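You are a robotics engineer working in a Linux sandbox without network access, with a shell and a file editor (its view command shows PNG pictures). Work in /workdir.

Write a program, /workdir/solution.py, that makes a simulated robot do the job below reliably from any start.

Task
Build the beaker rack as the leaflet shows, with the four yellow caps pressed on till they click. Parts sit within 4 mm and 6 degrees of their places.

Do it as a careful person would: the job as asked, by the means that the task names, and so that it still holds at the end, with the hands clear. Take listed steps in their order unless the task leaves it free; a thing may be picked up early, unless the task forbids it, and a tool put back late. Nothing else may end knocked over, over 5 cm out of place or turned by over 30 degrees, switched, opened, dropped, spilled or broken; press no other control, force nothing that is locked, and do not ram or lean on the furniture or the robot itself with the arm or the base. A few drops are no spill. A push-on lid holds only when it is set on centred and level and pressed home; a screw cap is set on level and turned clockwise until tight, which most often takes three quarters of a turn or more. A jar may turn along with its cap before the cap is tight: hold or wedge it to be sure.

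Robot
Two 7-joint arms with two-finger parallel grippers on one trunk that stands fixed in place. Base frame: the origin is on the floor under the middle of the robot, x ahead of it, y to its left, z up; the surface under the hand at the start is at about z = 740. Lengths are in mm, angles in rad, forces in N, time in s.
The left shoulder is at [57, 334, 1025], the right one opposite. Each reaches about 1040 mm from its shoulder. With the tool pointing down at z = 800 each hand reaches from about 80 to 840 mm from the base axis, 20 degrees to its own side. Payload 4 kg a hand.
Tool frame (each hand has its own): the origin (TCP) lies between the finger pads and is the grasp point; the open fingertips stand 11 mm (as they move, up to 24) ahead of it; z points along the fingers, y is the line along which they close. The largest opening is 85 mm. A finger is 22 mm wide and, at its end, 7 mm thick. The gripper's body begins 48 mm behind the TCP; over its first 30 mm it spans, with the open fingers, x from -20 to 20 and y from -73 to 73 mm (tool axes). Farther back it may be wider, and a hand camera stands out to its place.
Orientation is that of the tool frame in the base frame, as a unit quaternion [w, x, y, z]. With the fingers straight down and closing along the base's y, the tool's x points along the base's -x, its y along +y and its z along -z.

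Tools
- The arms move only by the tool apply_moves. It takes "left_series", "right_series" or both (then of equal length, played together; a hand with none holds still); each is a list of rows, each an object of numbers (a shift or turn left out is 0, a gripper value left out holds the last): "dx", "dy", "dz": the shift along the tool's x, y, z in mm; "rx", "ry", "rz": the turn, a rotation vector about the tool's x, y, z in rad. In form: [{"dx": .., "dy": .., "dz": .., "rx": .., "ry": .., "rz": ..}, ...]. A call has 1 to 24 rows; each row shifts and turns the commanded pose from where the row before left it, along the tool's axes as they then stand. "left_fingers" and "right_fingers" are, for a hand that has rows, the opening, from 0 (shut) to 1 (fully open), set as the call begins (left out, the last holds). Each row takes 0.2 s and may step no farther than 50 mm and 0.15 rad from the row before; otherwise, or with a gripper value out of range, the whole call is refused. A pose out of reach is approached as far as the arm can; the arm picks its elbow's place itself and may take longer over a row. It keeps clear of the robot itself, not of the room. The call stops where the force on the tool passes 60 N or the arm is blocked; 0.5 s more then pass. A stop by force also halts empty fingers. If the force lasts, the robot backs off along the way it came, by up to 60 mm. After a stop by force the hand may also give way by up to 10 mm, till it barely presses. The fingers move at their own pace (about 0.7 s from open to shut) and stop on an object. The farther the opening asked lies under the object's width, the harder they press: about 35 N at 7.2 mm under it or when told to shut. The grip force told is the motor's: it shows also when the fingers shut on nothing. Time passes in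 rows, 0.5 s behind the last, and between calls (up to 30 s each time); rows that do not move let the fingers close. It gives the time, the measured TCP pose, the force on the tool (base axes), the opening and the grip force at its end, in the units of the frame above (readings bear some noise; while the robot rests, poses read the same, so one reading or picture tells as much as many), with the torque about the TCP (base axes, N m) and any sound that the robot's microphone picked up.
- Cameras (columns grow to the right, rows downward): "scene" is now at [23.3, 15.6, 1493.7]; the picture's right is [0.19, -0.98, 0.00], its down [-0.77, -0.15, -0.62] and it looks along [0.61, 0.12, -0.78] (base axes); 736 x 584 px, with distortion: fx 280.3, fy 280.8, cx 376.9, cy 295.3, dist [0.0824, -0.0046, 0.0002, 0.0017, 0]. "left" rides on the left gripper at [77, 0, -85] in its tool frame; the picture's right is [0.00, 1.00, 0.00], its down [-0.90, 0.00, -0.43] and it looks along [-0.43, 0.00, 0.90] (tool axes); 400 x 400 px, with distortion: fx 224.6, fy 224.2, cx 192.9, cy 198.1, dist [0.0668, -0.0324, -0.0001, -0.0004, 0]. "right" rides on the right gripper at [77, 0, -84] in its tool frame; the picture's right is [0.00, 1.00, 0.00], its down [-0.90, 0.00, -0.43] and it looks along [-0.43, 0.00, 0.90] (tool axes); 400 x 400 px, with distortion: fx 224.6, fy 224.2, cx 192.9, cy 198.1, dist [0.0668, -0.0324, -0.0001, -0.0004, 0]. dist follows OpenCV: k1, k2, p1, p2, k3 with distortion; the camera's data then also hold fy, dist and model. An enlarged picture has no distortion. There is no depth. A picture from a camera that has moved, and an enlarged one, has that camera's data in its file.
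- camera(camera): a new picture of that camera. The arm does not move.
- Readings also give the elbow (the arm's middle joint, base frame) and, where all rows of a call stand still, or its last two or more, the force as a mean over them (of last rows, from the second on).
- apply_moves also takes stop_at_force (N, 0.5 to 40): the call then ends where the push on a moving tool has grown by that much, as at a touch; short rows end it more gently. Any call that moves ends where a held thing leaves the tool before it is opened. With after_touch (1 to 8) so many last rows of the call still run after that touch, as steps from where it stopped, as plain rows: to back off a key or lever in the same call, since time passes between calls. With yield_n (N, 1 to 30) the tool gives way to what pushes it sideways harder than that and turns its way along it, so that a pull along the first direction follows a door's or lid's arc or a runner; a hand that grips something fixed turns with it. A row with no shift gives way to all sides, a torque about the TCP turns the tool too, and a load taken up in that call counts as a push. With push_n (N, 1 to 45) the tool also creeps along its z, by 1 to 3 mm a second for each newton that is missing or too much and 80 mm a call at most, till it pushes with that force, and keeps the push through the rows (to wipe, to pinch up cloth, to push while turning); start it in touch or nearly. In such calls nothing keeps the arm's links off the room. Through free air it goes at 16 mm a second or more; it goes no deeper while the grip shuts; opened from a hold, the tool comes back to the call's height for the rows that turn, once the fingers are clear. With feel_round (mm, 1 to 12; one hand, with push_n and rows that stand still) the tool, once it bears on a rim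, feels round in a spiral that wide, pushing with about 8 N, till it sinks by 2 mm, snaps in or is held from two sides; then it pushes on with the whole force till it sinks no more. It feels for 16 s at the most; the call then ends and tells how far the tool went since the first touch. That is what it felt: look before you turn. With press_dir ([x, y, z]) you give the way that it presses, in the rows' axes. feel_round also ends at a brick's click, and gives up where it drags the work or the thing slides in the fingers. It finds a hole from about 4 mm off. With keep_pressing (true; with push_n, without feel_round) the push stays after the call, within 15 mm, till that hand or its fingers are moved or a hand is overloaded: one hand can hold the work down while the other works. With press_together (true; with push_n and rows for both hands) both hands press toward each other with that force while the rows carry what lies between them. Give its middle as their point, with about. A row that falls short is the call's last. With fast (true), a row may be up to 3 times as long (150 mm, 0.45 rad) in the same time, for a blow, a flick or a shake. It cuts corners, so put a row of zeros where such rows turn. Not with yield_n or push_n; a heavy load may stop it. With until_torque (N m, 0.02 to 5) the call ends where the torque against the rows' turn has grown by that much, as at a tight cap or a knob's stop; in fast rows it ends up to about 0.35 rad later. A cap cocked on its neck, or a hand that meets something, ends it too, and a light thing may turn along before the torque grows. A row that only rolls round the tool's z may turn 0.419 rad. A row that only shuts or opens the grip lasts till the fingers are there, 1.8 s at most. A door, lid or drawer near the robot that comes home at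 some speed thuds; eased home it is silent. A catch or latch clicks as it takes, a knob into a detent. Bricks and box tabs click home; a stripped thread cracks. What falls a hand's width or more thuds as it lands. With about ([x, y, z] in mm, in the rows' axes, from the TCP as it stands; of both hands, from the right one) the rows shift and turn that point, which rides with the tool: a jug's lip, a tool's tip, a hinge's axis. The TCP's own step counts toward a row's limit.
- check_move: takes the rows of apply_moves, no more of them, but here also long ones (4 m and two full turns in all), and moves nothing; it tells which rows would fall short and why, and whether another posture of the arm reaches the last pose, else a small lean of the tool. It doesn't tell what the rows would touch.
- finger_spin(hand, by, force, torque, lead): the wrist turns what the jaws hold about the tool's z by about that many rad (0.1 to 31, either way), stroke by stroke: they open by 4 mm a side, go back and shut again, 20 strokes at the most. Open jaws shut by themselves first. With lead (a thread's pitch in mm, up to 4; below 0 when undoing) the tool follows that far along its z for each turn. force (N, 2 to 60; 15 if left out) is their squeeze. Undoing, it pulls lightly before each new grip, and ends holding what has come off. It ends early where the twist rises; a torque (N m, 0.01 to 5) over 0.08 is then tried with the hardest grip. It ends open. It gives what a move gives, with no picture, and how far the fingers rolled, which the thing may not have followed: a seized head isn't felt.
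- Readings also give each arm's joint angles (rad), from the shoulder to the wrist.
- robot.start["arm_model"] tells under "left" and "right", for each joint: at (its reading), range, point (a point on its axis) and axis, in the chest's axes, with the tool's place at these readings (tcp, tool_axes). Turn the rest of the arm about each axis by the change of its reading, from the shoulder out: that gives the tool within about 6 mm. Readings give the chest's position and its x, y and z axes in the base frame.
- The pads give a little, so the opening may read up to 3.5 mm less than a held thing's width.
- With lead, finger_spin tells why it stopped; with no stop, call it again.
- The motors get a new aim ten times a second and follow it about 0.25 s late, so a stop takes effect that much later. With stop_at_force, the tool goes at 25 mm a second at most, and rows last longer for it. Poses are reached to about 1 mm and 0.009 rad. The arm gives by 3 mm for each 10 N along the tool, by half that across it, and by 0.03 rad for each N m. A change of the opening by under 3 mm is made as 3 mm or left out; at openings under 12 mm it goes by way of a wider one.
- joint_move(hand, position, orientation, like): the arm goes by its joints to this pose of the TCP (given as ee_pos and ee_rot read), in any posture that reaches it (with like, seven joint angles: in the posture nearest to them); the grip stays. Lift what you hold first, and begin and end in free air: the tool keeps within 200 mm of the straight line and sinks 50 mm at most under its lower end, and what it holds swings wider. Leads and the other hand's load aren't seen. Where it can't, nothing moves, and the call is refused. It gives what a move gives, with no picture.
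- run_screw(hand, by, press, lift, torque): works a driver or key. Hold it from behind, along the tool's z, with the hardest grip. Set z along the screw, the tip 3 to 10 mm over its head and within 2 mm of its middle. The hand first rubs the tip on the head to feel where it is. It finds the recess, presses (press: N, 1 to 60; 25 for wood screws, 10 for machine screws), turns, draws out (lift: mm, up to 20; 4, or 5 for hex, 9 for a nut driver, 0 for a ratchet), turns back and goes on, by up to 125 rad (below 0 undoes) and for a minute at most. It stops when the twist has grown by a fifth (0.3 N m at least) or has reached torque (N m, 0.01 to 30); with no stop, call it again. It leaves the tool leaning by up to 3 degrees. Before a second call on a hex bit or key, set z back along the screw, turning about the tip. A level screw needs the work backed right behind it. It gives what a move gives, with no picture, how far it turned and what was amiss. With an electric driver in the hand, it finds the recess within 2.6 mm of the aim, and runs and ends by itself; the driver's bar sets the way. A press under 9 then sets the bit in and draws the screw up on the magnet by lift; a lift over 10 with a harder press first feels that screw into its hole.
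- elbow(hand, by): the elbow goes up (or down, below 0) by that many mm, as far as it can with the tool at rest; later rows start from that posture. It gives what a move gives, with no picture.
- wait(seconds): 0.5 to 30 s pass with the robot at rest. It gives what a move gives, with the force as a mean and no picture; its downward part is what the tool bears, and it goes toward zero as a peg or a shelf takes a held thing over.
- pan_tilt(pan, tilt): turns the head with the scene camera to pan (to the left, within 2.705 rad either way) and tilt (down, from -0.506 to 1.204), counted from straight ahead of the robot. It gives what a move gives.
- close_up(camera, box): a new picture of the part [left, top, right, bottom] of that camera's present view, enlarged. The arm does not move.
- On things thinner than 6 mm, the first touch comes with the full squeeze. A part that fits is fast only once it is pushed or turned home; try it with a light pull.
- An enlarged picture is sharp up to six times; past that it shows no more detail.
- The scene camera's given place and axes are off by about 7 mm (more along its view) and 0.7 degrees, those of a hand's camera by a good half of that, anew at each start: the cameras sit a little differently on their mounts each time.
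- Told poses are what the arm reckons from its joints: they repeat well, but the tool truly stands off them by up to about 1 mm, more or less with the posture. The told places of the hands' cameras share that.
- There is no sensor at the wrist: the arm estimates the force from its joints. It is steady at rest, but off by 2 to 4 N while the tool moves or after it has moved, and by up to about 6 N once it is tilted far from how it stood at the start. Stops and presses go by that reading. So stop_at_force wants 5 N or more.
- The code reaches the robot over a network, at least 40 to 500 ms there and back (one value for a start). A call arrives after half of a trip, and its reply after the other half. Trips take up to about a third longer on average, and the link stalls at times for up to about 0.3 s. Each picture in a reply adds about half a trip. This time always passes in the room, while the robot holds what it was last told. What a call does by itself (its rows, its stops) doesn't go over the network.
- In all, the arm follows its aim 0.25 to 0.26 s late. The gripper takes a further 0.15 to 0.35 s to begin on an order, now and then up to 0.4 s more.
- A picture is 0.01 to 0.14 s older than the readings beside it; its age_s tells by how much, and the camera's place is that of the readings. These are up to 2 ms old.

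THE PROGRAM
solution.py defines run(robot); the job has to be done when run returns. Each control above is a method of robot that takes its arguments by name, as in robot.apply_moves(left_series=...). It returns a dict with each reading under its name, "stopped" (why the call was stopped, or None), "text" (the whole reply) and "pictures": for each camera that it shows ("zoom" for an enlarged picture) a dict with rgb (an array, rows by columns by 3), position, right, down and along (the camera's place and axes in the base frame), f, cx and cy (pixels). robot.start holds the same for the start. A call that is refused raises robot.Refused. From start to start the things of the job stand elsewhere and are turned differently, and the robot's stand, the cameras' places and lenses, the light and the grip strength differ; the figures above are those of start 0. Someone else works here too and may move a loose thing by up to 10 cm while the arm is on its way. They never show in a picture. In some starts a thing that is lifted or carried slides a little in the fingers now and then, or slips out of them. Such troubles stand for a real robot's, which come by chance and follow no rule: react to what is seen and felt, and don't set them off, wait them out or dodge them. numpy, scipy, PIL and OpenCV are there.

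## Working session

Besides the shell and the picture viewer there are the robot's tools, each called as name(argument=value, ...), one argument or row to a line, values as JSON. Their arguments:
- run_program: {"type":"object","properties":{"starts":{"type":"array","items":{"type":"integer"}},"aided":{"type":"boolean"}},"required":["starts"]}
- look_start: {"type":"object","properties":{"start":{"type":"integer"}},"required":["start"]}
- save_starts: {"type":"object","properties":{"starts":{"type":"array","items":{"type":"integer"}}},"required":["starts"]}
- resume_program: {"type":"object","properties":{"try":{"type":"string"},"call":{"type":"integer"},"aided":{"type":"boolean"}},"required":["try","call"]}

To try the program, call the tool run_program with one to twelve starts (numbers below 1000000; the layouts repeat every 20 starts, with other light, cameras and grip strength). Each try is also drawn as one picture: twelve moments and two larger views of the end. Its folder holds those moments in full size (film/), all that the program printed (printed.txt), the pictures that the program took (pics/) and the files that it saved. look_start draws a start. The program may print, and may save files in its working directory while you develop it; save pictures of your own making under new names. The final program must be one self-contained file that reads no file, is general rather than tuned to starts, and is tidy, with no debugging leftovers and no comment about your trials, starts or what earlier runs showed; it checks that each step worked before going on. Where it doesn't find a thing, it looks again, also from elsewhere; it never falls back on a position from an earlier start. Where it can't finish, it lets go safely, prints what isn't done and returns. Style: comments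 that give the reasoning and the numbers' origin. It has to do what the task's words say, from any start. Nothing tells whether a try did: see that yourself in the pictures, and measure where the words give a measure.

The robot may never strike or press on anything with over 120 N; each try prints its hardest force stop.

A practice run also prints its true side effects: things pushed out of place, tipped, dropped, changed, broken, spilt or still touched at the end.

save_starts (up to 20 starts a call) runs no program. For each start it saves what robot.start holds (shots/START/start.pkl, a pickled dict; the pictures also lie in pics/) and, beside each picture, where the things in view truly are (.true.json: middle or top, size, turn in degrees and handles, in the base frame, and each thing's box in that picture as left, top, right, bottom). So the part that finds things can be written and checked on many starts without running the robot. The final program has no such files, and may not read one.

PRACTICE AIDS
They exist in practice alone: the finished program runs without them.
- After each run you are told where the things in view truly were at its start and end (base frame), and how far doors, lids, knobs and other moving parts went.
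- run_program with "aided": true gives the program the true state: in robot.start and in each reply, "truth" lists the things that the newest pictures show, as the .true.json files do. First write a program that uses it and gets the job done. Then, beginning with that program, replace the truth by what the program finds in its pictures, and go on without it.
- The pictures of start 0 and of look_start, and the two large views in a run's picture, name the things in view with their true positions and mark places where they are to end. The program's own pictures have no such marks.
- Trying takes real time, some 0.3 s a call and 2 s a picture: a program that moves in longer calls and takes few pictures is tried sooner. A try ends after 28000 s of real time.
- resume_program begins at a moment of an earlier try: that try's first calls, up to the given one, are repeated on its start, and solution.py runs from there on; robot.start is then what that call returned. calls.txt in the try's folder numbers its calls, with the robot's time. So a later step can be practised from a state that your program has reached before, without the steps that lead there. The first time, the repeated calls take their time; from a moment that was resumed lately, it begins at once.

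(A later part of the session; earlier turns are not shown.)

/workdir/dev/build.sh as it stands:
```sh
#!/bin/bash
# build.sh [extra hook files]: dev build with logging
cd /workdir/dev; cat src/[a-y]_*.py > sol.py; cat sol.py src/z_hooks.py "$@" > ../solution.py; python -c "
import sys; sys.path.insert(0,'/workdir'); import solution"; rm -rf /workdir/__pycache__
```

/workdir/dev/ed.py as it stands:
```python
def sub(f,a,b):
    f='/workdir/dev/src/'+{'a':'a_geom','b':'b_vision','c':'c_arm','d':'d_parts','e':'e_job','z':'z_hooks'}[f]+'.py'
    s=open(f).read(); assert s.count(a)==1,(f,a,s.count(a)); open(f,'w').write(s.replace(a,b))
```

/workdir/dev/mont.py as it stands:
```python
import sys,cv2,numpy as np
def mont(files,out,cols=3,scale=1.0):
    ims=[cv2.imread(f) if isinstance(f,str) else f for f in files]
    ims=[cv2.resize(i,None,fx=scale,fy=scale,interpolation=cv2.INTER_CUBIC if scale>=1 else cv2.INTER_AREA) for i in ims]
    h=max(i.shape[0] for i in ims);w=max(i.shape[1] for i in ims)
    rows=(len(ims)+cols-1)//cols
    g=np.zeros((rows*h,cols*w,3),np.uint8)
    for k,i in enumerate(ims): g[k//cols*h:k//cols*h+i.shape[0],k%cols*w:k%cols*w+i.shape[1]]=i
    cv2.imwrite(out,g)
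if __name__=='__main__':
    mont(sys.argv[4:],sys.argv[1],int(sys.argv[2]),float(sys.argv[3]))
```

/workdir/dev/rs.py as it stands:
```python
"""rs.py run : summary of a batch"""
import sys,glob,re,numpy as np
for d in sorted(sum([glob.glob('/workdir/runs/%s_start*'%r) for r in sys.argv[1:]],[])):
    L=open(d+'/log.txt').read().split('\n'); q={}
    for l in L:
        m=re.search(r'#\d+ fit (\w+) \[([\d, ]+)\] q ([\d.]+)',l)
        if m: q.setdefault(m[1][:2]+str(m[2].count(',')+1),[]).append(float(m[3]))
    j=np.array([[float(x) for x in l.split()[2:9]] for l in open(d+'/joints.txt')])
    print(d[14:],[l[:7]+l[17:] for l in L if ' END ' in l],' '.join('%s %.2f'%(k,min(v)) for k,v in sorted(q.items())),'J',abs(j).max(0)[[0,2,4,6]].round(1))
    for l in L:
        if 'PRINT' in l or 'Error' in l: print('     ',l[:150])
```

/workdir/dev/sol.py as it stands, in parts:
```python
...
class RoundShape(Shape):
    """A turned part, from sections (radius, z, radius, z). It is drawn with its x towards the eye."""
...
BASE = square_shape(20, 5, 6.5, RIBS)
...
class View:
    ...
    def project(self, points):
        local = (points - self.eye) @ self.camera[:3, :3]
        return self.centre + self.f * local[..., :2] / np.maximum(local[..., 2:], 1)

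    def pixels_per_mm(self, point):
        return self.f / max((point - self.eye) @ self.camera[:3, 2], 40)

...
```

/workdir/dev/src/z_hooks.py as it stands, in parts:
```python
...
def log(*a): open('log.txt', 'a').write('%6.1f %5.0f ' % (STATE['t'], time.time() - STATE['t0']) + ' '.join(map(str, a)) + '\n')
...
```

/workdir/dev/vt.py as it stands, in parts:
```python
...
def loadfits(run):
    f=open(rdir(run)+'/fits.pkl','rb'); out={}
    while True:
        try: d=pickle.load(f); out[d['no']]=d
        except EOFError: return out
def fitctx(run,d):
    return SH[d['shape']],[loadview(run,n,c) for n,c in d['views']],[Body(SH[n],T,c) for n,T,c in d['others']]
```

```bash
cd /workdir/dev && python - <<'EOF'
from ed import sub
sub('a','''POST = RoundShape([(4.25, -48.5, 6, -45.5), (6, -45.5, 6, -30.5), (9, -30.5, 9, 15.5), (5, 15.5, 5, 41.5),
                   (5, 41.5, 2, 48.5)], [(4.25, -48.5, -1), (9, -30.5, -1), (9, 15.5, 1), (2, 48.5, 1)])''','''POST = RoundShape([(4.25, -48.5, 6, -45.5), (6, -45.5, 6, -28.5), (9, -28.5, 9, 16.5), (5, 16.5, 5, 43.5),
                   (5, 43.5, 2, 48.5)], [(4.25, -48.5, -1), (9, -28.5, -1), (9, 16.5, 1), (2, 48.5, 1)])''')
EOF
./build.sh
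```

```text
(no output)
```

run_program(
  starts=[3,5,9,12,13,14,16,18,19],
  aided=true,
)

```text
start 3: the program ran to its end; ended at 487 s after 300 calls; force stops 0; side effects: none; picture: runs/017_start3/film.png
truly, at the start (base frame, mm): rack base middle [574.0, 1.0, 760.0], turned -91.0 degrees; lower divider middle [575.0, -188.0, 772.0], turned -10.0 degrees; upper divider middle [558.0, -289.0, 772.0], turned -10.0 degrees; lower divider middle [569.0, -222.0, 772.0], turned -10.0 degrees; upper divider middle [552.0, -322.0, 772.0], turned -10.0 degrees; lower divider middle [564.0, -255.0, 772.0], turned -10.0 degrees; upper divider middle [546.0, -356.0, 772.0], turned -10.0 degrees; top frame middle [565.0, 294.0, 754.0], turned -94.0 degrees; corner post middle [605.0, 357.0, 792.0], turned -94.0 degrees; corner post middle [602.0, 314.0, 792.0], turned -94.0 degrees; corner post middle [599.0, 270.0, 792.0], turned -94.0 degrees; corner post middle [595.0, 226.0, 792.0], turned -94.0 degrees; post cap middle [535.0, 363.0, 752.0], turned 86.0 degrees; post cap middle [532.0, 319.0, 752.0], turned 86.0 degrees; post cap middle [529.0, 275.0, 752.0], turned 86.0 degrees; post cap middle [526.0, 231.0, 752.0], turned 86.0 degrees
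truly, at the end (base frame, mm): rack base middle [574.0, 2.0, 760.0], turned -90.0 degrees; lower divider middle [631.0, 1.0, 773.0], turned 90.0 degrees; upper divider middle [575.0, 58.0, 773.0], turned 0.0 degrees; lower divider middle [574.0, 2.0, 773.0], turned 90.0 degrees; upper divider middle [574.0, 2.0, 773.0], turned 0.0 degrees; lower divider middle [517.0, 2.0, 773.0], turned 90.0 degrees; upper divider middle [574.0, -56.0, 773.0], turned -1.0 degrees; top frame middle [575.0, 1.0, 835.0], turned -91.0 degrees; corner post middle [681.0, -108.0, 808.0], turned -106.0 degrees; corner post middle [466.0, -106.0, 808.0], turned -121.0 degrees; corner post middle [684.0, 108.0, 808.0], turned -92.0 degrees; corner post middle [468.0, 110.0, 808.0], turned -110.0 degrees; post cap middle [681.0, -107.0, 854.0], turned 88.0 degrees; post cap middle [466.0, -106.0, 854.0], turned 71.0 degrees; post cap middle [684.0, 108.0, 854.0], turned 90.0 degrees; post cap middle [468.0, 110.0, 855.0], turned 70.0 degrees

start 5: the program ran to its end; ended at 610 s after 300 calls; force stops 0; side effects: none; picture: runs/017_start5/film.png
truly, at the start (base frame, mm): rack base middle [564.0, -109.0, 760.0], turned 1.0 degrees; lower divider middle [590.0, -309.0, 772.0], turned -10.0 degrees; upper divider middle [572.0, -410.0, 772.0], turned -10.0 degrees; lower divider middle [584.0, -343.0, 772.0], turned -10.0 degrees; upper divider middle [567.0, -443.0, 772.0], turned -10.0 degrees; lower divider middle [578.0, -376.0, 772.0], turned -10.0 degrees; upper divider middle [561.0, -477.0, 772.0], turned -10.0 degrees; top frame middle [560.0, 200.0, 754.0], turned -90.0 degrees; corner post middle [595.0, 266.0, 792.0], turned -90.0 degrees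; corner post middle [595.0, 222.0, 792.0], turned -90.0 degrees; corner post middle [595.0, 178.0, 792.0], turned -90.0 degrees; corner post middle [595.0, 134.0, 792.0], turned -90.0 degrees; post cap middle [525.0, 266.0, 752.0], turned 90.0 degrees; post cap middle [525.0, 222.0, 752.0], turned 90.0 degrees; post cap middle [525.0, 178.0, 752.0], turned 90.0 degrees; post cap middle [525.0, 134.0, 752.0], turned 90.0 degrees
truly, at the end (base frame, mm): rack base middle [564.0, -108.0, 760.0], turned 2.0 degrees; lower divider middle [622.0, -107.0, 773.0], turned 92.0 degrees; upper divider middle [562.0, -50.0, 773.0], turned 2.0 degrees; lower divider middle [565.0, -108.0, 773.0], turned 92.0 degrees; upper divider middle [565.0, -108.0, 773.0], turned 2.0 degrees; lower divider middle [508.0, -109.0, 773.0], turned 92.0 degrees; upper divider middle [567.0, -165.0, 773.0], turned 2.0 degrees; top frame middle [565.0, -109.0, 835.0], turned -88.0 degrees; corner post middle [676.0, -213.0, 808.0], turned -106.0 degrees; corner post middle [460.0, -219.0, 808.0], turned -122.0 degrees; corner post middle [670.0, 3.0, 808.0], turned -104.0 degrees; corner post middle [453.0, -3.0, 808.0], turned -98.0 degrees; post cap middle [676.0, -213.0, 854.0], turned 64.0 degrees; post cap middle [460.0, -219.0, 854.0], turned 49.0 degrees; post cap middle [670.0, 3.0, 854.0], turned 96.0 degrees; post cap middle [453.0, -3.0, 854.0], turned 76.0 degrees

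start 9: the program ran to its end; ended at 878 s after 487 calls; force stops 0; side effects: none; picture: runs/017_start9/film.png
truly, at the start (base frame, mm): rack base middle [532.0, -113.0, 760.0], turned -86.0 degrees; lower divider middle [544.0, -306.0, 772.0], turned 1.0 degrees; upper divider middle [546.0, -408.0, 772.0], turned 1.0 degrees; lower divider middle [545.0, -340.0, 772.0], turned 1.0 degrees; upper divider middle [546.0, -442.0, 772.0], turned 1.0 degrees; lower divider middle [545.0, -374.0, 772.0], turned 1.0 degrees; upper divider middle [546.0, -476.0, 772.0], turned 1.0 degrees; top frame middle [509.0, 199.0, 754.0], turned -86.0 degrees; corner post middle [540.0, 267.0, 792.0], turned -86.0 degrees; corner post middle [543.0, 223.0, 792.0], turned -86.0 degrees; corner post middle [546.0, 179.0, 792.0], turned -86.0 degrees; corner post middle [548.0, 135.0, 792.0], turned -86.0 degrees; post cap middle [470.0, 263.0, 752.0], turned 94.0 degrees; post cap middle [473.0, 219.0, 752.0], turned 94.0 degrees; post cap middle [476.0, 175.0, 752.0], turned 94.0 degrees; post cap middle [479.0, 131.0, 752.0], turned 94.0 degrees
truly, at the end (base frame, mm): rack base middle [532.0, -113.0, 760.0], turned -86.0 degrees; lower divider middle [589.0, -109.0, 773.0], turned 95.0 degrees; upper divider middle [528.0, -56.0, 773.0], turned 5.0 degrees; lower divider middle [532.0, -113.0, 773.0], turned 95.0 degrees; upper divider middle [532.0, -113.0, 773.0], turned 5.0 degrees; lower divider middle [476.0, -118.0, 773.0], turned 95.0 degrees; upper divider middle [538.0, -170.0, 773.0], turned 4.0 degrees; top frame middle [533.0, -114.0, 835.0], turned -176.0 degrees; corner post middle [649.0, -213.0, 808.0], turned -117.0 degrees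; corner post middle [433.0, -230.0, 808.0], turned -131.0 degrees; corner post middle [632.0, 2.0, 808.0], turned -102.0 degrees; corner post middle [417.0, -14.0, 808.0], turned -116.0 degrees; post cap middle [649.0, -213.0, 854.0], turned 90.0 degrees; post cap middle [433.0, -230.0, 854.0], turned 48.0 degrees; post cap middle [632.0, 2.0, 854.0], turned 77.0 degrees; post cap middle [417.0, -15.0, 854.0], turned 79.0 degrees
64 grey divider: stopped in row 4 (right hand): the held thing left the t
136 grey divider: stopped in row 5 (right hand): the held thing left the t
278 blue divider: stopped in row 4 (right hand): the held thing left the t
542 cap: stopped in row 13 (left hand): the held thing left the tool; the 
673 cap: it is not where it was

start 12: the program ran to its end; ended at 489 s after 297 calls; force stops 0; side effects: none; picture: runs/017_start12/film.png
truly, at the start (base frame, mm): rack base middle [593.0, -11.0, 760.0], turned -91.0 degrees; lower divider middle [544.0, -206.0, 772.0], turned 10.0 degrees; upper divider middle [562.0, -306.0, 772.0], turned 10.0 degrees; lower divider middle [550.0, -239.0, 772.0], turned 10.0 degrees; upper divider middle [568.0, -340.0, 772.0], turned 10.0 degrees; lower divider middle [556.0, -273.0, 772.0], turned 10.0 degrees; upper divider middle [573.0, -373.0, 772.0], turned 10.0 degrees; top frame middle [560.0, 300.0, 754.0], turned -90.0 degrees; corner post middle [595.0, 366.0, 792.0], turned -90.0 degrees; corner post middle [595.0, 322.0, 792.0], turned -90.0 degrees; corner post middle [595.0, 278.0, 792.0], turned -90.0 degrees; corner post middle [595.0, 234.0, 792.0], turned -90.0 degrees; post cap middle [525.0, 366.0, 752.0], turned 90.0 degrees; post cap middle [525.0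, 322.0, 752.0], turned 90.0 degrees; post cap middle [525.0, 278.0, 752.0], turned 90.0 degrees; post cap middle [525.0, 234.0, 752.0], turned 90.0 degrees
truly, at the end (base frame, mm): rack base middle [594.0, -10.0, 760.0], turned -91.0 degrees; lower divider middle [651.0, -12.0, 773.0], turned 89.0 degrees; upper divider middle [595.0, 47.0, 773.0], turned -1.0 degrees; lower divider middle [594.0, -10.0, 773.0], turned 89.0 degrees; upper divider middle [593.0, -10.0, 773.0], turned -1.0 degrees; lower divider middle [537.0, -9.0, 773.0], turned 89.0 degrees; upper divider middle [593.0, -67.0, 773.0], turned -1.0 degrees; top frame middle [594.0, -11.0, 835.0], turned -91.0 degrees; corner post middle [700.0, -121.0, 808.0], turned -103.0 degrees; corner post middle [484.0, -116.0, 808.0], turned -125.0 degrees; corner post middle [704.0, 95.0, 808.0], turned -89.0 degrees; corner post middle [489.0, 99.0, 808.0], turned -120.0 degrees; post cap middle [700.0, -121.0, 854.0], turned 74.0 degrees; post cap middle [484.0, -116.0, 854.0], turned 46.0 degrees; post cap middle [704.0, 95.0, 854.0], turned 106.0 degrees; post cap middle [489.0, 99.0, 854.0], turned 75.0 degrees

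start 13: the program ran to its end; ended at 51 s after 18 calls; force stops 0; side effects: none; picture: runs/017_start13/film.png
truly, at the start (base frame, mm): rack base middle [577.0, -44.0, 760.0], turned 97.0 degrees; lower divider middle [594.0, -261.0, 772.0], turned -1.0 degrees; upper divider middle [592.0, -363.0, 772.0], turned -1.0 degrees; lower divider middle [593.0, -295.0, 772.0], turned -1.0 degrees; upper divider middle [591.0, -397.0, 772.0], turned -1.0 degrees; lower divider middle [592.0, -329.0, 772.0], turned -1.0 degrees; upper divider middle [591.0, -431.0, 772.0], turned -1.0 degrees; top frame middle [563.0, 255.0, 754.0], turned -88.0 degrees; corner post middle [596.0, 322.0, 792.0], turned -88.0 degrees; corner post middle [598.0, 278.0, 792.0], turned -88.0 degrees; corner post middle [599.0, 234.0, 792.0], turned -88.0 degrees; corner post middle [600.0, 190.0, 792.0], turned -88.0 degrees; post cap middle [526.0, 320.0, 752.0], turned 92.0 degrees; post cap middle [528.0, 276.0, 752.0], turned 92.0 degrees; post cap middle [529.0, 232.0, 752.0], turned 92.0 degrees; post cap middle [530.0, 188.0, 752.0], turned 92.0 degrees
truly, at the end (base frame, mm): rack base middle [577.0, -44.0, 760.0], turned 97.0 degrees; lower divider middle [594.0, -261.0, 772.0], turned -1.0 degrees; upper divider middle [592.0, -363.0, 772.0], turned -1.0 degrees; lower divider middle [593.0, -295.0, 772.0], turned -1.0 degrees; upper divider middle [591.0, -397.0, 772.0], turned -1.0 degrees; lower divider middle [592.0, -329.0, 772.0], turned -1.0 degrees; upper divider middle [591.0, -431.0, 772.0], turned -1.0 degrees; top frame middle [563.0, 255.0, 754.0], turned -88.0 degrees; corner post middle [596.0, 322.0, 792.0], turned -88.0 degrees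; corner post middle [598.0, 278.0, 792.0], turned -88.0 degrees; corner post middle [599.0, 234.0, 792.0], turned -88.0 degrees; corner post middle [600.0, 190.0, 792.0], turned -88.0 degrees; post cap middle [526.0, 320.0, 752.0], turned 92.0 degrees; post cap middle [528.0, 276.0, 752.0], turned 92.0 degrees; post cap middle [529.0, 232.0, 752.0], turned 92.0 degrees; post cap middle [530.0, 188.0, 752.0], turned 92.0 degrees
ibrate
    raise Trouble('the cameras disagree about the base')
<run_path>.Trouble: the cameras disagree about the base

start 14: the program ran to its end; ended at 837 s after 449 calls; force stops 0; side effects: none; picture: runs/017_start14/film.png
truly, at the start (base frame, mm): rack base middle [538.0, -62.0, 760.0], turned -89.0 degrees; lower divider middle [521.0, -266.0, 772.0], turned -5.0 degrees; upper divider middle [513.0, -367.0, 772.0], turned -5.0 degrees; lower divider middle [518.0, -300.0, 772.0], turned -5.0 degrees; upper divider middle [510.0, -401.0, 772.0], turned -5.0 degrees; lower divider middle [516.0, -334.0, 772.0], turned -5.0 degrees; upper divider middle [507.0, -435.0, 772.0], turned -5.0 degrees; top frame middle [514.0, 255.0, 754.0], turned -90.0 degrees; corner post middle [549.0, 321.0, 792.0], turned -90.0 degrees; corner post middle [549.0, 277.0, 792.0], turned -90.0 degrees; corner post middle [549.0, 233.0, 792.0], turned -90.0 degrees; corner post middle [549.0, 189.0, 792.0], turned -90.0 degrees; post cap middle [479.0, 321.0, 752.0], turned 90.0 degrees; post cap middle [479.0, 277.0, 752.0], turned 90.0 degrees; post cap middle [479.0, 233.0, 752.0], turned 90.0 degrees; post cap middle [479.0, 189.0, 752.0], turned 90.0 degrees
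truly, at the end (base frame, mm): rack base middle [538.0, -62.0, 760.0], turned -89.0 degrees; lower divider middle [595.0, -61.0, 773.0], turned 91.0 degrees; upper divider middle [536.0, -6.0, 773.0], turned 1.0 degrees; lower divider middle [538.0, -62.0, 773.0], turned 91.0 degrees; upper divider middle [539.0, -62.0, 773.0], turned 1.0 degrees; lower divider middle [481.0, -64.0, 773.0], turned 91.0 degrees; upper divider middle [539.0, -119.0, 773.0], turned 1.0 degrees; top frame middle [539.0, -62.0, 835.0], turned -89.0 degrees; corner post middle [648.0, -168.0, 808.0], turned -106.0 degrees; corner post middle [432.0, -173.0, 808.0], turned -120.0 degrees; corner post middle [644.0, 48.0, 808.0], turned -90.0 degrees; corner post middle [428.0, 44.0, 808.0], turned -104.0 degrees; post cap middle [481.0, 321.0, 752.0], turned -141.0 degrees; post cap middle [478.0, 277.0, 752.0], turned 90.0 degrees; post cap middle [478.0, 233.0, 752.0], turned 90.0 degrees; post cap middle [478.0, 189.0, 752.0], turned 90.0 degrees
312 cap: it is not where it was
371 cap: out of reach
549 cap: it was not found
610 cap: out of reach
666 cap: out of reach
721 cap: out of reach
802 cap: it does not go in
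837 Not done: the cap and all that comes after it.

start 16: the program ran to its end; ended at 580 s after 306 calls; force stops 0; side effects: none; picture: runs/017_start16/film.png
truly, at the start (base frame, mm): rack base middle [459.0, -114.0, 760.0], turned -93.0 degrees; lower divider middle [420.0, -318.0, 772.0], turned 10.0 degrees; upper divider middle [437.0, -419.0, 772.0], turned 10.0 degrees; lower divider middle [425.0, -352.0, 772.0], turned 10.0 degrees; upper divider middle [443.0, -452.0, 772.0], turned 10.0 degrees; lower divider middle [431.0, -385.0, 772.0], turned 10.0 degrees; upper divider middle [448.0, -486.0, 772.0], turned 10.0 degrees; top frame middle [467.0, 192.0, 754.0], turned -91.0 degrees; corner post middle [504.0, 257.0, 792.0], turned -91.0 degrees; corner post middle [503.0, 213.0, 792.0], turned -91.0 degrees; corner post middle [502.0, 169.0, 792.0], turned -91.0 degrees; corner post middle [501.0, 125.0, 792.0], turned -91.0 degrees; post cap middle [434.0, 258.0, 752.0], turned 89.0 degrees; post cap middle [433.0, 214.0, 752.0], turned 89.0 degrees; post cap middle [432.0, 170.0, 752.0], turned 89.0 degrees; post cap middle [431.0, 126.0, 752.0], turned 89.0 degrees
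truly, at the end (base frame, mm): rack base middle [459.0, -114.0, 760.0], turned -93.0 degrees; lower divider middle [515.0, -116.0, 773.0], turned 87.0 degrees; upper divider middle [461.0, -56.0, 773.0], turned -3.0 degrees; lower divider middle [459.0, -113.0, 773.0], turned 87.0 degrees; upper divider middle [459.0, -114.0, 773.0], turned -3.0 degrees; lower divider middle [402.0, -111.0, 773.0], turned 87.0 degrees; upper divider middle [455.0, -170.0, 773.0], turned -3.0 degrees; top frame middle [459.0, -114.0, 835.0], turned -93.0 degrees; corner post middle [561.0, -228.0, 808.0], turned -121.0 degrees; corner post middle [345.0, -216.0, 808.0], turned -136.0 degrees; corner post middle [572.0, -12.0, 808.0], turned -104.0 degrees; corner post middle [356.0, 0.0, 808.0], turned -121.0 degrees; post cap middle [561.0, -228.0, 854.0], turned 89.0 degrees; post cap middle [345.0, -216.0, 854.0], turned 44.0 degrees; post cap middle [572.0, -12.0, 854.0], turned 74.0 degrees; post cap middle [356.0, 0.0, 854.0], turned 59.0 degrees

start 18: the program ran to its end; ended at 1068 s after 576 calls; force stops 0; side effects: none; picture: runs/017_start18/film.png
truly, at the start (base frame, mm): rack base middle [539.0, 8.0, 760.0], turned -92.0 degrees; lower divider middle [538.0, -216.0, 772.0], turned -13.0 degrees; upper divider middle [514.0, -315.0, 772.0], turned -13.0 degrees; lower divider middle [530.0, -249.0, 772.0], turned -13.0 degrees; upper divider middle [506.0, -348.0, 772.0], turned -13.0 degrees; lower divider middle [522.0, -282.0, 772.0], turned -13.0 degrees; upper divider middle [499.0, -381.0, 772.0], turned -13.0 degrees; top frame middle [519.0, 304.0, 754.0], turned -93.0 degrees; corner post middle [557.0, 368.0, 792.0],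 turned -93.0 degrees; corner post middle [555.0, 324.0, 792.0], turned -93.0 degrees; corner post middle [553.0, 280.0, 792.0], turned -93.0 degrees; corner post middle [550.0, 236.0, 792.0], turned -93.0 degrees; post cap middle [487.0, 372.0, 752.0], turned 87.0 degrees; post cap middle [485.0, 328.0, 752.0], turned 87.0 degrees; post cap middle [483.0, 284.0, 752.0], turned 87.0 degrees; post cap middle [481.0, 240.0, 752.0], turned 87.0 degrees
truly, at the end (base frame, mm): rack base middle [539.0, 9.0, 760.0], turned -92.0 degrees; lower divider middle [596.0, 7.0, 773.0], turned 87.0 degrees; upper divider middle [541.0, 67.0, 773.0], turned -2.0 degrees; lower divider middle [539.0, 9.0, 773.0], turned 87.0 degrees; upper divider middle [540.0, 9.0, 773.0], turned -3.0 degrees; lower divider middle [482.0, 12.0, 773.0], turned 88.0 degrees; upper divider middle [536.0, -47.0, 773.0], turned -3.0 degrees; top frame middle [540.0, 9.0, 835.0], turned -93.0 degrees; corner post middle [643.0, -104.0, 808.0], turned -108.0 degrees; corner post middle [427.0, -95.0, 808.0], turned -120.0 degrees; corner post middle [652.0, 112.0, 808.0], turned -92.0 degrees; corner post middle [435.0, 121.0, 808.0], turned -107.0 degrees; post cap middle [643.0, -104.0, 854.0], turned 73.0 degrees; post cap middle [427.0, -95.0, 854.0], turned 58.0 degrees; post cap middle [652.0, 112.0, 855.0], turned 103.0 degrees; post cap middle [518.0, -298.0, 755.0], turned -149.0 degrees
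450 cap: the fingers missed it
565 cap: stopped in row 8 (right hand): the arm was blocked (hand on the o
694 cap: it does not go in
834 cap: out of reach
964 cap: it does not go in
1060 Not done: the cap and all that comes after it.

start 19: the program ran to its end; ended at 446 s after 306 calls; force stops 0; side effects: none; picture: runs/017_start19/film.png
truly, at the start (base frame, mm): rack base middle [561.0, 27.0, 760.0], turned -90.0 degrees; lower divider middle [521.0, -170.0, 772.0], turned 13.0 degrees; upper divider middle [544.0, -269.0, 772.0], turned 13.0 degrees; lower divider middle [529.0, -203.0, 772.0], turned 13.0 degrees; upper divider middle [552.0, -302.0, 772.0], turned 13.0 degrees; lower divider middle [537.0, -236.0, 772.0], turned 13.0 degrees; upper divider middle [560.0, -335.0, 772.0], turned 13.0 degrees; top frame middle [561.0, 341.0, 754.0], turned -92.0 degrees; corner post middle [599.0, 406.0, 792.0], turned -92.0 degrees; corner post middle [597.0, 362.0, 792.0], turned -92.0 degrees; corner post middle [595.0, 318.0, 792.0], turned -92.0 degrees; corner post middle [594.0, 274.0, 792.0], turned -92.0 degrees; post cap middle [529.0, 409.0, 752.0], turned 88.0 degrees; post cap middle [527.0, 365.0, 752.0], turned 88.0 degrees; post cap middle [525.0, 321.0, 752.0], turned 88.0 degrees; post cap middle [524.0, 277.0, 752.0], turned 88.0 degrees
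truly, at the end (base frame, mm): rack base middle [561.0, 27.0, 760.0], turned -90.0 degrees; lower divider middle [618.0, 28.0, 773.0], turned 90.0 degrees; upper divider middle [561.0, 84.0, 773.0], turned 0.0 degrees; lower divider middle [561.0, 28.0, 773.0], turned 90.0 degrees; upper divider middle [562.0, 27.0, 773.0], turned 0.0 degrees; lower divider middle [504.0, 27.0, 773.0], turned 90.0 degrees; upper divider middle [561.0, -30.0, 773.0], turned 0.0 degrees; top frame middle [562.0, 28.0, 835.0], turned -90.0 degrees; corner post middle [670.0, -80.0, 808.0], turned -107.0 degrees; corner post middle [454.0, -81.0, 808.0], turned -122.0 degrees; corner post middle [669.0, 136.0, 808.0], turned -92.0 degrees; corner post middle [453.0, 135.0, 808.0], turned -107.0 degrees; post cap middle [670.0, -80.0, 854.0], turned 78.0 degrees; post cap middle [454.0, -81.0, 854.0], turned 42.0 degrees; post cap middle [669.0, 136.0, 854.0], turned 88.0 degrees; post cap middle [453.0, 135.0, 854.0], turned 72.0 degrees
```

```bash
cd /workdir; cat > dev/lg.sh <<'EOF'
#!/bin/bash
# lg.sh dir from-pattern lines
sed -n "/$2/,\$p" /workdir/runs/$1/log.txt | grep -v "fit BASE" | sed 's/stopped in row/SR/; s/(.* hand): the force.*//; s/array//g; s/  */ /g; s/ [0-9.]*s$//; s/ hand out of reach, approached as far as the arm can//' | cut -d' ' -f3- | cut -c1-${4:-150} | head -${3:-40}
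EOF
chmod +x dev/lg.sh; python dev/rs.py 017 | grep -v PRINT; cut -c13-130 runs/017_start13/log.txt | sed -n '2,9p;17,23p'; dev/lg.sh 017_start14 "TAKE cap 11" 42
```

```text
017_start12 [' 489.1 calls 297'] BA1 0.35 BA3 0.58 BL1 0.84 BL3 0.71 CA1 0.75 CA3 0.62 FR1 0.73 FR3 0.63 GR1 0.84 GR3 0.75 PO1 0.60 PO3 0.60 J [1.2 1.1 1.1 1.7]
017_start13 ['  50.8 calls 18'] BA1 0.49 J [1.2 0.8 1.  1.5]
017_start14 [' 837.2 calls 449'] BA1 0.45 BA3 0.60 BL1 0.85 BL3 0.72 CA1 0.04 CA3 0.45 FR1 0.79 FR3 0.66 GR1 0.85 GR3 0.76 PO1 0.62 PO3 0.62 J [1.2 1.  1.  1.8]
017_start16 [' 579.3 calls 306'] BA1 0.55 BA3 0.54 BL1 0.85 BL3 0.73 CA1 0.81 CA3 0.72 FR1 0.77 FR3 0.64 GR1 0.87 GR3 0.76 PO1 0.68 PO3 0.62 J [1.  1.  0.9 1.9]
017_start18 ['1067.5 calls 576'] BA1 0.00 BA3 0.55 BL1 0.82 BL3 0.74 CA1 0.57 CA3 0.60 FR1 0.79 FR3 0.65 GR1 0.79 GR3 0.77 PO1 0.69 PO3 0.64 J [1.3 1.2 1.1 1.8]
017_start19 [' 446.4 calls 306'] BA1 0.46 BA3 0.53 BL1 0.84 BL3 0.68 CA1 0.81 CA3 0.74 FR1 0.75 FR3 0.62 GR1 0.84 GR3 0.72 PO1 0.64 PO3 0.56 J [1.2 1.  1.  1.6]
017_start3 [' 486.6 calls 300'] BA1 0.50 BA3 0.54 BL1 0.78 BL3 0.68 CA1 0.80 CA3 0.50 FR1 0.74 FR3 0.57 GR1 0.79 GR3 0.72 PO1 0.64 PO3 0.57 J [1.2 1.2 1.1 1.5]
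017_start5 [' 610.0 calls 300'] BA1 0.00 BA3 0.56 BL1 0.85 BL3 0.69 CA1 0.81 CA3 0.65 FR1 0.84 FR3 0.65 GR1 0.87 GR3 0.76 PO1 0.62 PO3 0.59 J [1.3 0.8 1.  1.8]
017_start9 [' 878.2 calls 487'] BA1 0.43 BA3 0.59 BL1 0.83 BL3 0.66 CA1 0.06 CA3 0.58 FR1 0.72 FR3 0.62 GR1 0.86 GR3 0.71 PO1 0.60 PO3 0.60 J [1.3 1.2 1.  2. ]
  #1 seek_base BASE [3] q 0.66 590.5 -43.2 772.7 | 0.3 -1.0 7.2 ERR [13.5  0.8 12.7] yaw 0.2 tilt 1.0/0 0.0s
  #2 seek_base BASE [4] q 0.47 579.5 -40.6 785.3 | -0.3 0.4 6.7 ERR [ 2.5  3.4 25.3] yaw -0.3 tilt 0.5/0 0.2s
  #3 seek_base BASE [6] q 0.62 579.3 -39.8 757.7 | -0.1 0.1 7.2 ERR [ 2.3  4.2 -2.3] yaw 0.2 tilt 0.1/0 0.2s
  #4 seek_base BASE [8] q 0.62 583.0 -43.3 758.7 | 0.3 -0.1 7.4 ERR [ 6.   0.7 -1.3] yaw 0.4 tilt 0.3/0 0.1s
  #5 seek_base BASE [10] q 0.60 578.7 -46.9 757.0 | 0.4 0.1 7.3 ERR [ 1.7 -2.9 -3. ] yaw 0.3 tilt 0.4/0 0.1s
  #6 seek_base BASE [13] q 0.62 576.8 -42.9 759.0 | 0.3 0.4 7.0 ERR [-0.2  1.1 -1. ] yaw 0.0 tilt 0.5/0 0.1s
  #7 seek_base BASE [15] q 0.61 576.6 -44.1 758.7 | 0.1 0.4 6.9 ERR [-0.4 -0.1 -1.3] yaw -0.1 tilt 0.4/0 0.0s
  #8 seek_base BASE [17] q 0.62 577.7 -45.3 759.5 | -0.5 0.0 7.0 ERR [ 0.7 -1.3 -0.5] yaw 0.0 tilt 0.5/0 0.1s
  #16 fit BASE [4] q 0.69 580.8 -44.2 756.7 | 0.4 -0.3 7.3 ERR [ 3.8 -0.2 -3.3] yaw 0.3 tilt 0.5/0 0.3s
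  #17 fit BASE [6] q 0.62 578.4 -43.4 760.4 | -0.0 -0.1 6.9 ERR [1.4 0.6 0.4] yaw -0.1 tilt 0.1/0 0.1s
  #18 fit BASE [8] q 0.62 578.5 -43.3 760.2 | 0.3 -0.1 7.0 ERR [1.5 0.7 0.2] yaw -0.0 tilt 0.3/0 0.1s
  #19 fit BASE [10] q 0.60 578.3 -43.1 759.8 | 0.3 0.2 7.0 ERR [ 1.3  0.9 -0.2] yaw -0.0 tilt 0.3/0 0.1s
  #20 fit BASE [13] q 0.62 578.1 -44.2 759.7 | 0.1 0.2 6.9 ERR [ 1.1 -0.2 -0.3] yaw -0.1 tilt 0.2/0 0.1s
  #21 fit BASE [15] q 0.61 578.0 -43.2 759.7 | 0.2 0.1 6.9 ERR [ 1.   0.8 -0.3] yaw -0.1 tilt 0.2/0 0.1s
  #22 fit BASE [17] q 0.63 577.9 -43.4 760.2 | -0.1 -0.0 6.9 ERR [0.9 0.6 0.2] yaw -0.1 tilt 0.2/0 0.1s
352 TAKE cap 11 call 209
356 #146 fit CAP [211] q 0.04 480.1 320.6 751.5 | -0.2 -0.1 0.0 ERR [ 2.1 43.6 -0.5] yaw 0.0 tilt 0.2/0
356 PRINT cap: it is not where it was
356 CLEAR_HANDS None None call 211
370 FIND cap 11 call 219
385 #147 seek CAP [220, 223, 225] q 0.88 521.1 297.4 751.9 | -0.1 -0.1 140.0 ERR [ 0.1 -0.6 -0.1] yaw -0.0 tilt 0.1/0
401 #148 seek CAP [227, 229, 231, 233] q 0.81 520.8 297.2 750.6 | 170.6 57.4 -0.0 ERR [-0.2 -0.8 -1.4] yaw 0.0 tilt 180.0/0
402 PLAN None
402 LAY_ASIDE cap 11 call 235
402 PLAN None
403 PLAN ('2.68', 'left', (22, 30), 'pick', ([530.2, 284.9, 766.2]), 'yaw -53', ([-43., 56., -71.]), 'place yaw -50', ([ 46., -54., -71.]))
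403 TAKE cap 11 call 235
407 call 236 left [534.5, 237.8, 942.9] F [-1.3, 2.0, 0.9] 30.4 {'left': 'row 10 (row 10: joint 6 at its end (1 is at the shoulder); short by 3.0 mm a
407 PRINT cap: out of reach
407 CLEAR_HANDS None None call 236
414 call 240 left [533.2, 237.7, 946.1] F [-1.4, 2.8, 0.3] 30.4 {'left': 'row 1 (row 1: joint 6 at its end (1 is at the shoulder); short by 25.0 mm an
419 FIND cap 11 call 242
432 #149 seek CAP [243, 246, 248] q 0.83 521.0 297.4 752.3 | 2.2 1.6 171.7 ERR [-0. -0.6 0.3] yaw -0.0 tilt 1.8/0
450 #150 seek CAP [250, 252, 254, 256] q 0.74 520.8 297.2 750.4 | 98.8 -149.1 -0.4 ERR [-0.2 -0.8 -1.6] yaw -0.0 tilt 178.9/0
450 PLAN None
450 LAY_ASIDE cap 11 call 258
451 PLAN None
451 PLAN ('2.74', 'left', (22, 30), 'pick', ([527.1, 311.7, 765.8]), 'yaw 67', ([-29., -66., -70.]), 'place yaw -50', ([ 46., -54., -71.]))
451 TAKE cap 11 call 258
456 #151 fit CAP [260] q 0.73 520.5 297.4 750.5 | 98.8 -149.1 -0.4 ERR [-0.5 -0.6 -1.5] yaw -0.0 tilt 178.8/0
459 call 262 left [527.6, 311.2, 768.3] F [-1.9, 2.6, 8.4] 29.6 
463 SET_DOWN None None call 264
478 call 267 left [503.5, -339.8, 770.1] F [-0.7, 5.1, 6.2] 22.0 
480 FIND cap 11 call 269
497 #152 seek CAP [270, 272, 274] q 0.47 515.3 -354.5 761.3 | 110.6 -139.3 -1.7 ERR [ 1.3 -1.5 6.3] yaw 0.0 tilt 177.6/86
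514 #153 seek CAP [277, 280, 282, 284] q 0.26 514.3 -355.2 758.8 | 74.5 -9.2 -59.2 ERR [ 0.3 -2.2 3.8] yaw 0.0 tilt 71.2/86
529 #154 seek CAP [286, 288, 290] q 0.68 511.6 -350.0 755.4 | -85.6 -119.7 -6.4 ERR [-2.4 3. 0.4] yaw -0.0 tilt 146.9/86
548 #155 seek CAP [293, 296, 298, 300] q 0.22 512.7 -352.3 753.5 | 68.0 -159.8 -10.3 ERR [-1.3 0.7 -1.5] yaw 0.0 tilt 171.0/86
563 #156 seek CAP [302, 304, 306] q 0.71 515.0 -351.3 753.8 | 5.3 1.0 -54.2 ERR [ 1. 1.7 -1.2] yaw 0.0 tilt 5.2/86
580 #157 seek CAP [309, 312, 314, 316] q 0.25 515.4 -356.0 766.2 | 67.7 -33.0 -35.6 ERR [ 1.4 -3. 11.2] yaw 0.0 tilt 73.8/86
580 PRINT cap: it was not found
580 CLEAR_HANDS None None call 317
589 call 323 left [500.5, -333.4, 906.5] F [0.7, 2.2, -2.6] 46.4 SR 3 (left hand): the arm was blocked (hand on the other arm); the c {'stops so far':
591 call 324 left [449.9, 429.9, 1030.1] F [-0.1, 1.3, -0.8] 46.4 {'stops so far': '1'}
593 call 325 left [539.7, 190.0, 1047.7] F [0.4, 1.8, 0.0] 85.2 {'stops so far': '1'}
593 FIND cap 11 call 325
595 call 327 right [499.7, -300.7, 991.2] F [-1.2, -2.2, 0.0] 85.2 {'stops so far': '1'}
```

```bash
cd /workdir && dev/lg.sh 017_start18 "TAKE cap 14" 30 | grep -v "call\b.*F"; cd dev; cat > t18.py <<'EOF'
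from vt import *
ims=[]
for run,ks in (('017_start14',(148,153)),):
    F=loadfits(run)
    for k in ks:
        d=F[k]; sh,vs,ot=fitctx(run,d)
        for v in vs:
            c=v.project(d['res'][0][:3,3]); r=int(20*v.pixels_per_mm(d['res'][0][:3,3])); x,y=c.astype(int)
            im=v.raw[max(y-r,0):y+r,max(x-r,0):x+r,::-1]
            ims.append(cv2.resize(im,(200,200),interpolation=cv2.INTER_CUBIC))
run='017_start18';F=loadfits(run)
for k in [k for k,d in F.items() if d['kind']=='seek' and d['shape']=='CAP' and len(d['views'])==4][:3]:
        d=F[k]; sh,vs,ot=fitctx(run,d)
        for v in vs:
            c=v.project(d['res'][0][:3,3]); r=int(20*v.pixels_per_mm(d['res'][0][:3,3])); x,y=c.astype(int)
            im=v.raw[max(y-r,0):y+r,max(x-r,0):x+r,::-1]
            ims.append(cv2.resize(im,(200,200),interpolation=cv2.INTER_CUBIC))
mont(ims,'/tmp/a.png',4)
EOF
python t18.py
```

```text
532 TAKE cap 14 call 285
536 #189 fit CAP [287] q 0.84 479.8 239.3 752.4 | 0.0 -0.0 -2.9 ERR [-1.2 -0.7 0.4] yaw 0.0 tilt 0.0/0
540 PRINT cap: the fingers missed it
540 CLEAR_HANDS None None call 290
556 FIND cap 14 call 298
570 #190 seek CAP [299, 302, 304] q 0.75 499.4 302.6 752.4 | -164.2 64.1 -1.0 ERR [-0.6 -0.4 0.4] yaw -0.0 tilt 176.2/0
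587 #191 seek CAP [306, 308, 310, 312] q 0.68 499.4 302.3 751.8 | 163.7 -74.6 -0.0 ERR [-0.6 -0.7 -0.2] yaw -0.0 tilt 179.9/0
588 PLAN None
588 LAY_ASIDE cap 14 call 314
589 PLAN None
589 PLAN ('2.41', 'left', (22, 40), 'pick', ([511.2, 312.5, 767.3]), 'yaw 41', ([-53., -46., -71.]), 'place yaw -59', ([ 37., -61., -70.]))
589 TAKE cap 14 call 314
593 #192 fit CAP [316] q 0.57 500.8 303.5 751.7 | 163.7 -74.6 -0.0 ERR [ 0.8 0.5 -0.3] yaw -0.0 tilt 179.9/0
600 SET_DOWN None None call 320
617 FIND cap 14 call 325
631 #193 seek CAP [326, 328, 330] q 0.52 519.8 -300.1 754.8 | 99.7 -18.3 61.6 ERR [ 0.8 -1.1 -0.2] yaw -0.0 tilt 94.6/90
645 PRINT cap: SR 8 (right hand): the arm was blocked (hand on the other arm); the commanded pose is now the measured one
645 CLEAR_HANDS None None call 341
```

View /tmp/a.png

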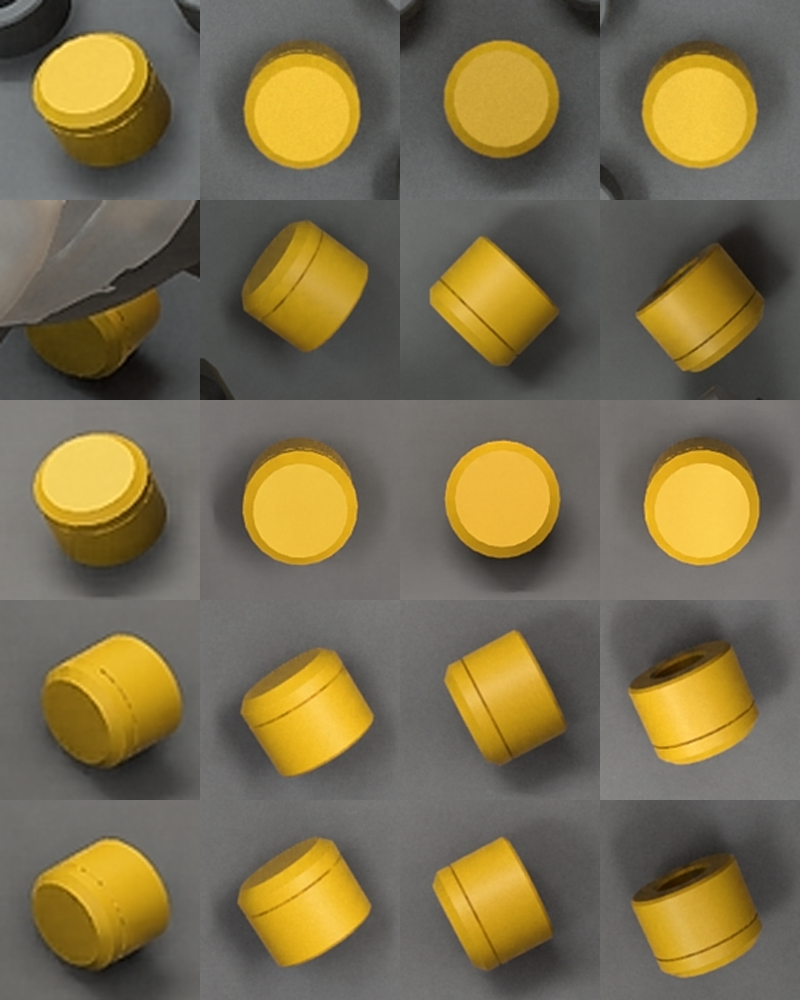

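```bash
cd /workdir && dev/lg.sh 017_start3 "TAKE cap 14" 14 170 | tail -9;  grep -h "out of reach, app" runs/017_start1[48]/log.txt | sed 's/.*call/call/; s/F .*row [0-9]*://' | cut -c1-120; grep -h -A1 "CLICK" runs/017_start*/log.txt | grep "call.*F" | sed 's/.*call [0-9]* //; s/stopped in row/SR/; s/(.* hand): the force[^{]*//; s/\[[0-9.-]*, [0-9.-]*, \([0-9.]*\)\] F/\1/' | paste - - | cut -c1-150; grep -n "854\|855\|clicked" dev/sum3.py dev/aided3.py | head -5
```

```text
539 call 290 left [462.1, 113.9, 871.4] F [0.6, -0.5, 6.5] 21.6 
542 CHECK cap 14 call 292
545 #194 fit CAP [293, 294, 295] q 0.75 467.5 111.0 855.4 | -0.5 -0.2 -20.3 ERR [-0.5 -0. 0.4] yaw -0.0 tilt 0.5/0
545 CLICK cap 14 call 295
553 call 298 left [468.6, 110.4, 887.4] F [-1.2, 1.0, 0.9] 0.0 SR 16 
557 END calls 300
557 rack base [574.0, 2.0, 760.0] -90.0 0
557 lower divider [631.0, 1.0, 773.0] 90.0 0
557 upper divider [575.0, 58.0, 773.0] 0.0 0
call 236 left [534.5, 237.8, 942.9]  joint 6 at its end (1 is at the shoulder); short by 3.0 mm and 0.035 rad)'}
call 240 left [533.2, 237.7, 946.1]  joint 6 at its end (1 is at the shoulder); short by 25.0 mm and 0.0 rad)'}
call 342 right [526.1, -322.4, 996.3]  joint 6 at its end (1 is at the shoulder); short by 6.0 mm and 0.122 rad)', 'stop
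call 365 right [527.9, -322.4, 997.0]  joint 6 at its end (1 is at the shoulder); short by 3.0 mm and 0.052 rad)', 'stop
call 388 right [525.9, -325.1, 996.1]  joint 6 at its end (1 is at the shoulder); short by 3.0 mm and 0.052 rad)', 'stop
call 470 right [525.1, -257.1, 996.7]  joint 6 at its end (1 is at the shoulder); short by 7.0 mm and 0.14 rad)', 'stops
right 887.0 [-4.4, -4.6, 17.5] 0.0  {'heard': 'snap'}	left 885.5 [-0.8, 0.4, 21.3] 0.0  {'heard': 'snap'}
left 886.7 [-0.9, -0.3, 18.1] 0.0  {'heard': 'snap'}	left 885.5 [-2.3, 2.7, 26.0] 0.0  {'heard': 'snap'}
right 886.8 [-1.8, -1.9, 25.5] 0.0  {'heard': 'snap'}	left 886.6 [-1.2, 2.1, 19.7] 0.0  {'heard': 'snap'}
left 886.9 [-3.7, 0.8, 20.7] 0.0  {'heard': 'snap'}	left 886.3 [-2.2, 2.9, 26.8] 0.0  {'heard': 'snap'}
right 886.3 [-3.1, -0.7, 21.2] 0.0  {'heard': 'snap'}	left 886.1 [-1.7, 3.2, 24.6] 0.0  {'heard': 'snap'}
left 887.5 [-2.8, 2.7, 22.3] 0.0  {'heard': 'snap'}	right 885.2 [-3.6, -1.2, 18.4] 0.0  {'heard': 'snap'}
left 886.9 [-3.5, 2.3, 22.3] 0.0  {'heard': 'snap'}	left 887.4 [-4.4, 1.9, 20.2] 0.0  {'heard': 'snap'}
left 886.8 [-3.9, 2.4, 28.5] 0.0  {'heard': 'snap'}	right 886.2 [-3.4, -1.0, 17.2] 0.0  {'heard': 'snap'}
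left 885.8 [-2.3, 1.8, 19.3] 0.0  {'heard': 'snap'}	left 885.9 [-1.4, 0.7, 17.4] 0.0  {'heard': 'snap'}
left 887.4 [-1.2, 1.0, 0.9] 0.0 SR 16 {'heard': 'snap'}	right 886.1 [-2.7, -0.5, 17.2] 0.0  {'heard': 'snap'}
right 886.0 [-3.8, -1.8, 28.5] 0.0  {'heard': 'snap'}	left 887.3 [-1.0, 1.0, 14.7] 0.0  {'heard': 'snap'}
left 886.3 [-1.5, 3.8, 24.0] 0.0  {'heard': 'snap'}	right 886.0 [-3.1, -1.7, 20.1] 0.0  {'heard': 'snap'}
right 886.0 [-4.1, -1.1, 30.3] 0.0  {'heard': 'snap'}	left 886.1 [-0.8, 1.5, 21.6] 0.0  {'heard': 'snap'}
left 886.4 [-2.6, 2.5, 27.5] 0.0  {'heard': 'snap'}	
dev/aided3.py:123:        c=pose(i)[0]; B,b=base(); T=B+rz(b)@[108*k[0],108*k[1],854.5]
```

```bash
cd /workdir && grep -E "^(23[1-4]|25[2-5]|29[4-7]) " runs/016_start0/joints.txt | cut -d' ' -f1,2,10-; sed -n '231,234p' runs/016_start0/calls.txt
```

```text
231 left [571.2, -56.4, 928.4]
232 left [571.2, -56.6, 895.5]
233 left [572.5, -57.5, 886.0]
234 left [571.3, -56.2, 928.2]
252 left [354.7, -56.7, 928.6]
253 left [354.9, -56.8, 893.7]
254 left [355.5, -59.1, 885.8]
255 left [355.2, -57.0, 929.1]
294 left [353.7, 158.4, 927.7]
295 left [354.3, 158.2, 894.0]
296 left [355.0, 157.8, 886.1]
297 left [353.4, 159.1, 928.5]
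231 427.6 s apply_moves
232 429.4 s apply_moves
233 433.5 s apply_moves
234 435.3 s apply_moves
```

```bash
cd /workdir && grep -E "^(31[0-9]|32[0-9]|33[0-9]|34[0-4]) right" runs/017_start14/joints.txt; dev/lg.sh 017_start14 "FIND cap 11 call 325" 14 | grep -v "stops so far': '1'}$"
```

```text
310 right 0.12 0.52 0.20 1.61 -0.02 1.05 1.17 [523.0, -356.2, 913.5]
311 right 0.02 0.53 0.09 1.66 -0.06 0.98 1.48 [520.5, -347.2, 895.3]
313 right 0.26 0.33 0.43 2.15 -0.41 0.45 0.42 [473.8, -357.6, 882.5]
315 right 0.60 0.65 0.99 1.77 -0.65 1.06 -0.92 [512.7, -336.5, 891.2]
317 right 0.08 0.61 0.79 1.39 -0.95 1.79 -0.84 [537.4, -314.4, 1048.1]
318 right 0.08 0.61 0.79 1.39 -0.95 1.79 -0.84 [537.4, -314.3, 1047.9]
320 right -0.26 0.54 0.19 1.37 -0.72 1.59 -1.02 [537.5, -314.7, 1048.7]
327 right 0.45 0.36 0.30 1.64 0.15 1.15 -1.57 [499.7, -300.7, 991.2]
329 right -0.65 0.41 -0.44 1.61 -0.08 1.15 1.54 [497.4, -405.1, 988.3]
331 right -0.24 0.63 0.07 1.13 -0.47 1.75 -0.86 [531.5, -327.3, 1041.1]
332 right -0.30 0.54 0.11 1.36 -0.69 1.58 -1.05 [537.7, -314.9, 1049.7]
334 right -0.30 0.55 -0.38 1.66 0.31 1.03 0.93 [513.2, -372.1, 905.6]
335 right -0.44 0.57 -0.50 1.71 0.32 0.94 1.28 [510.8, -379.1, 887.4]
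337 right -0.11 0.30 -0.05 2.23 0.02 0.31 0.00 [455.3, -350.2, 873.9]
339 right 0.29 0.53 0.43 1.74 -0.27 0.93 -1.29 [513.4, -327.4, 886.3]
341 right -0.21 0.53 0.26 1.38 -0.74 1.61 -1.00 [537.4, -314.4, 1047.9]
342 right -0.29 0.96 -0.46 0.79 -0.00 2.05 -0.65 [526.1, -322.4, 996.3]
343 right -0.28 0.95 -0.40 0.78 -0.04 2.05 -0.62 [526.8, -323.2, 1000.8]
593 FIND cap 11 call 325
605 #158 seek CAP [326, 328, 330] q 0.62 514.2 -353.1 755.1 | -27.8 -85.6 -46.8 ERR [ 0.2 -0.1 0.1] yaw 0.0 tilt 86.7/86
621 #159 seek CAP [333, 336, 338, 340] q 0.48 513.5 -352.7 756.0 | -10.5 -91.5 -65.5 ERR [-0.5 0.3 1. ] yaw 0.0 tilt 85.6/86
621 PLAN ('0.80', 'right', (22, 40), 'pick', ([ 503. , -342.9, 772.6]), 'yaw 132', ([ 48., -44., -76.]), 'place yaw 19', ([ 67., 22., -71.]))
621 TAKE cap 11 call 341
```

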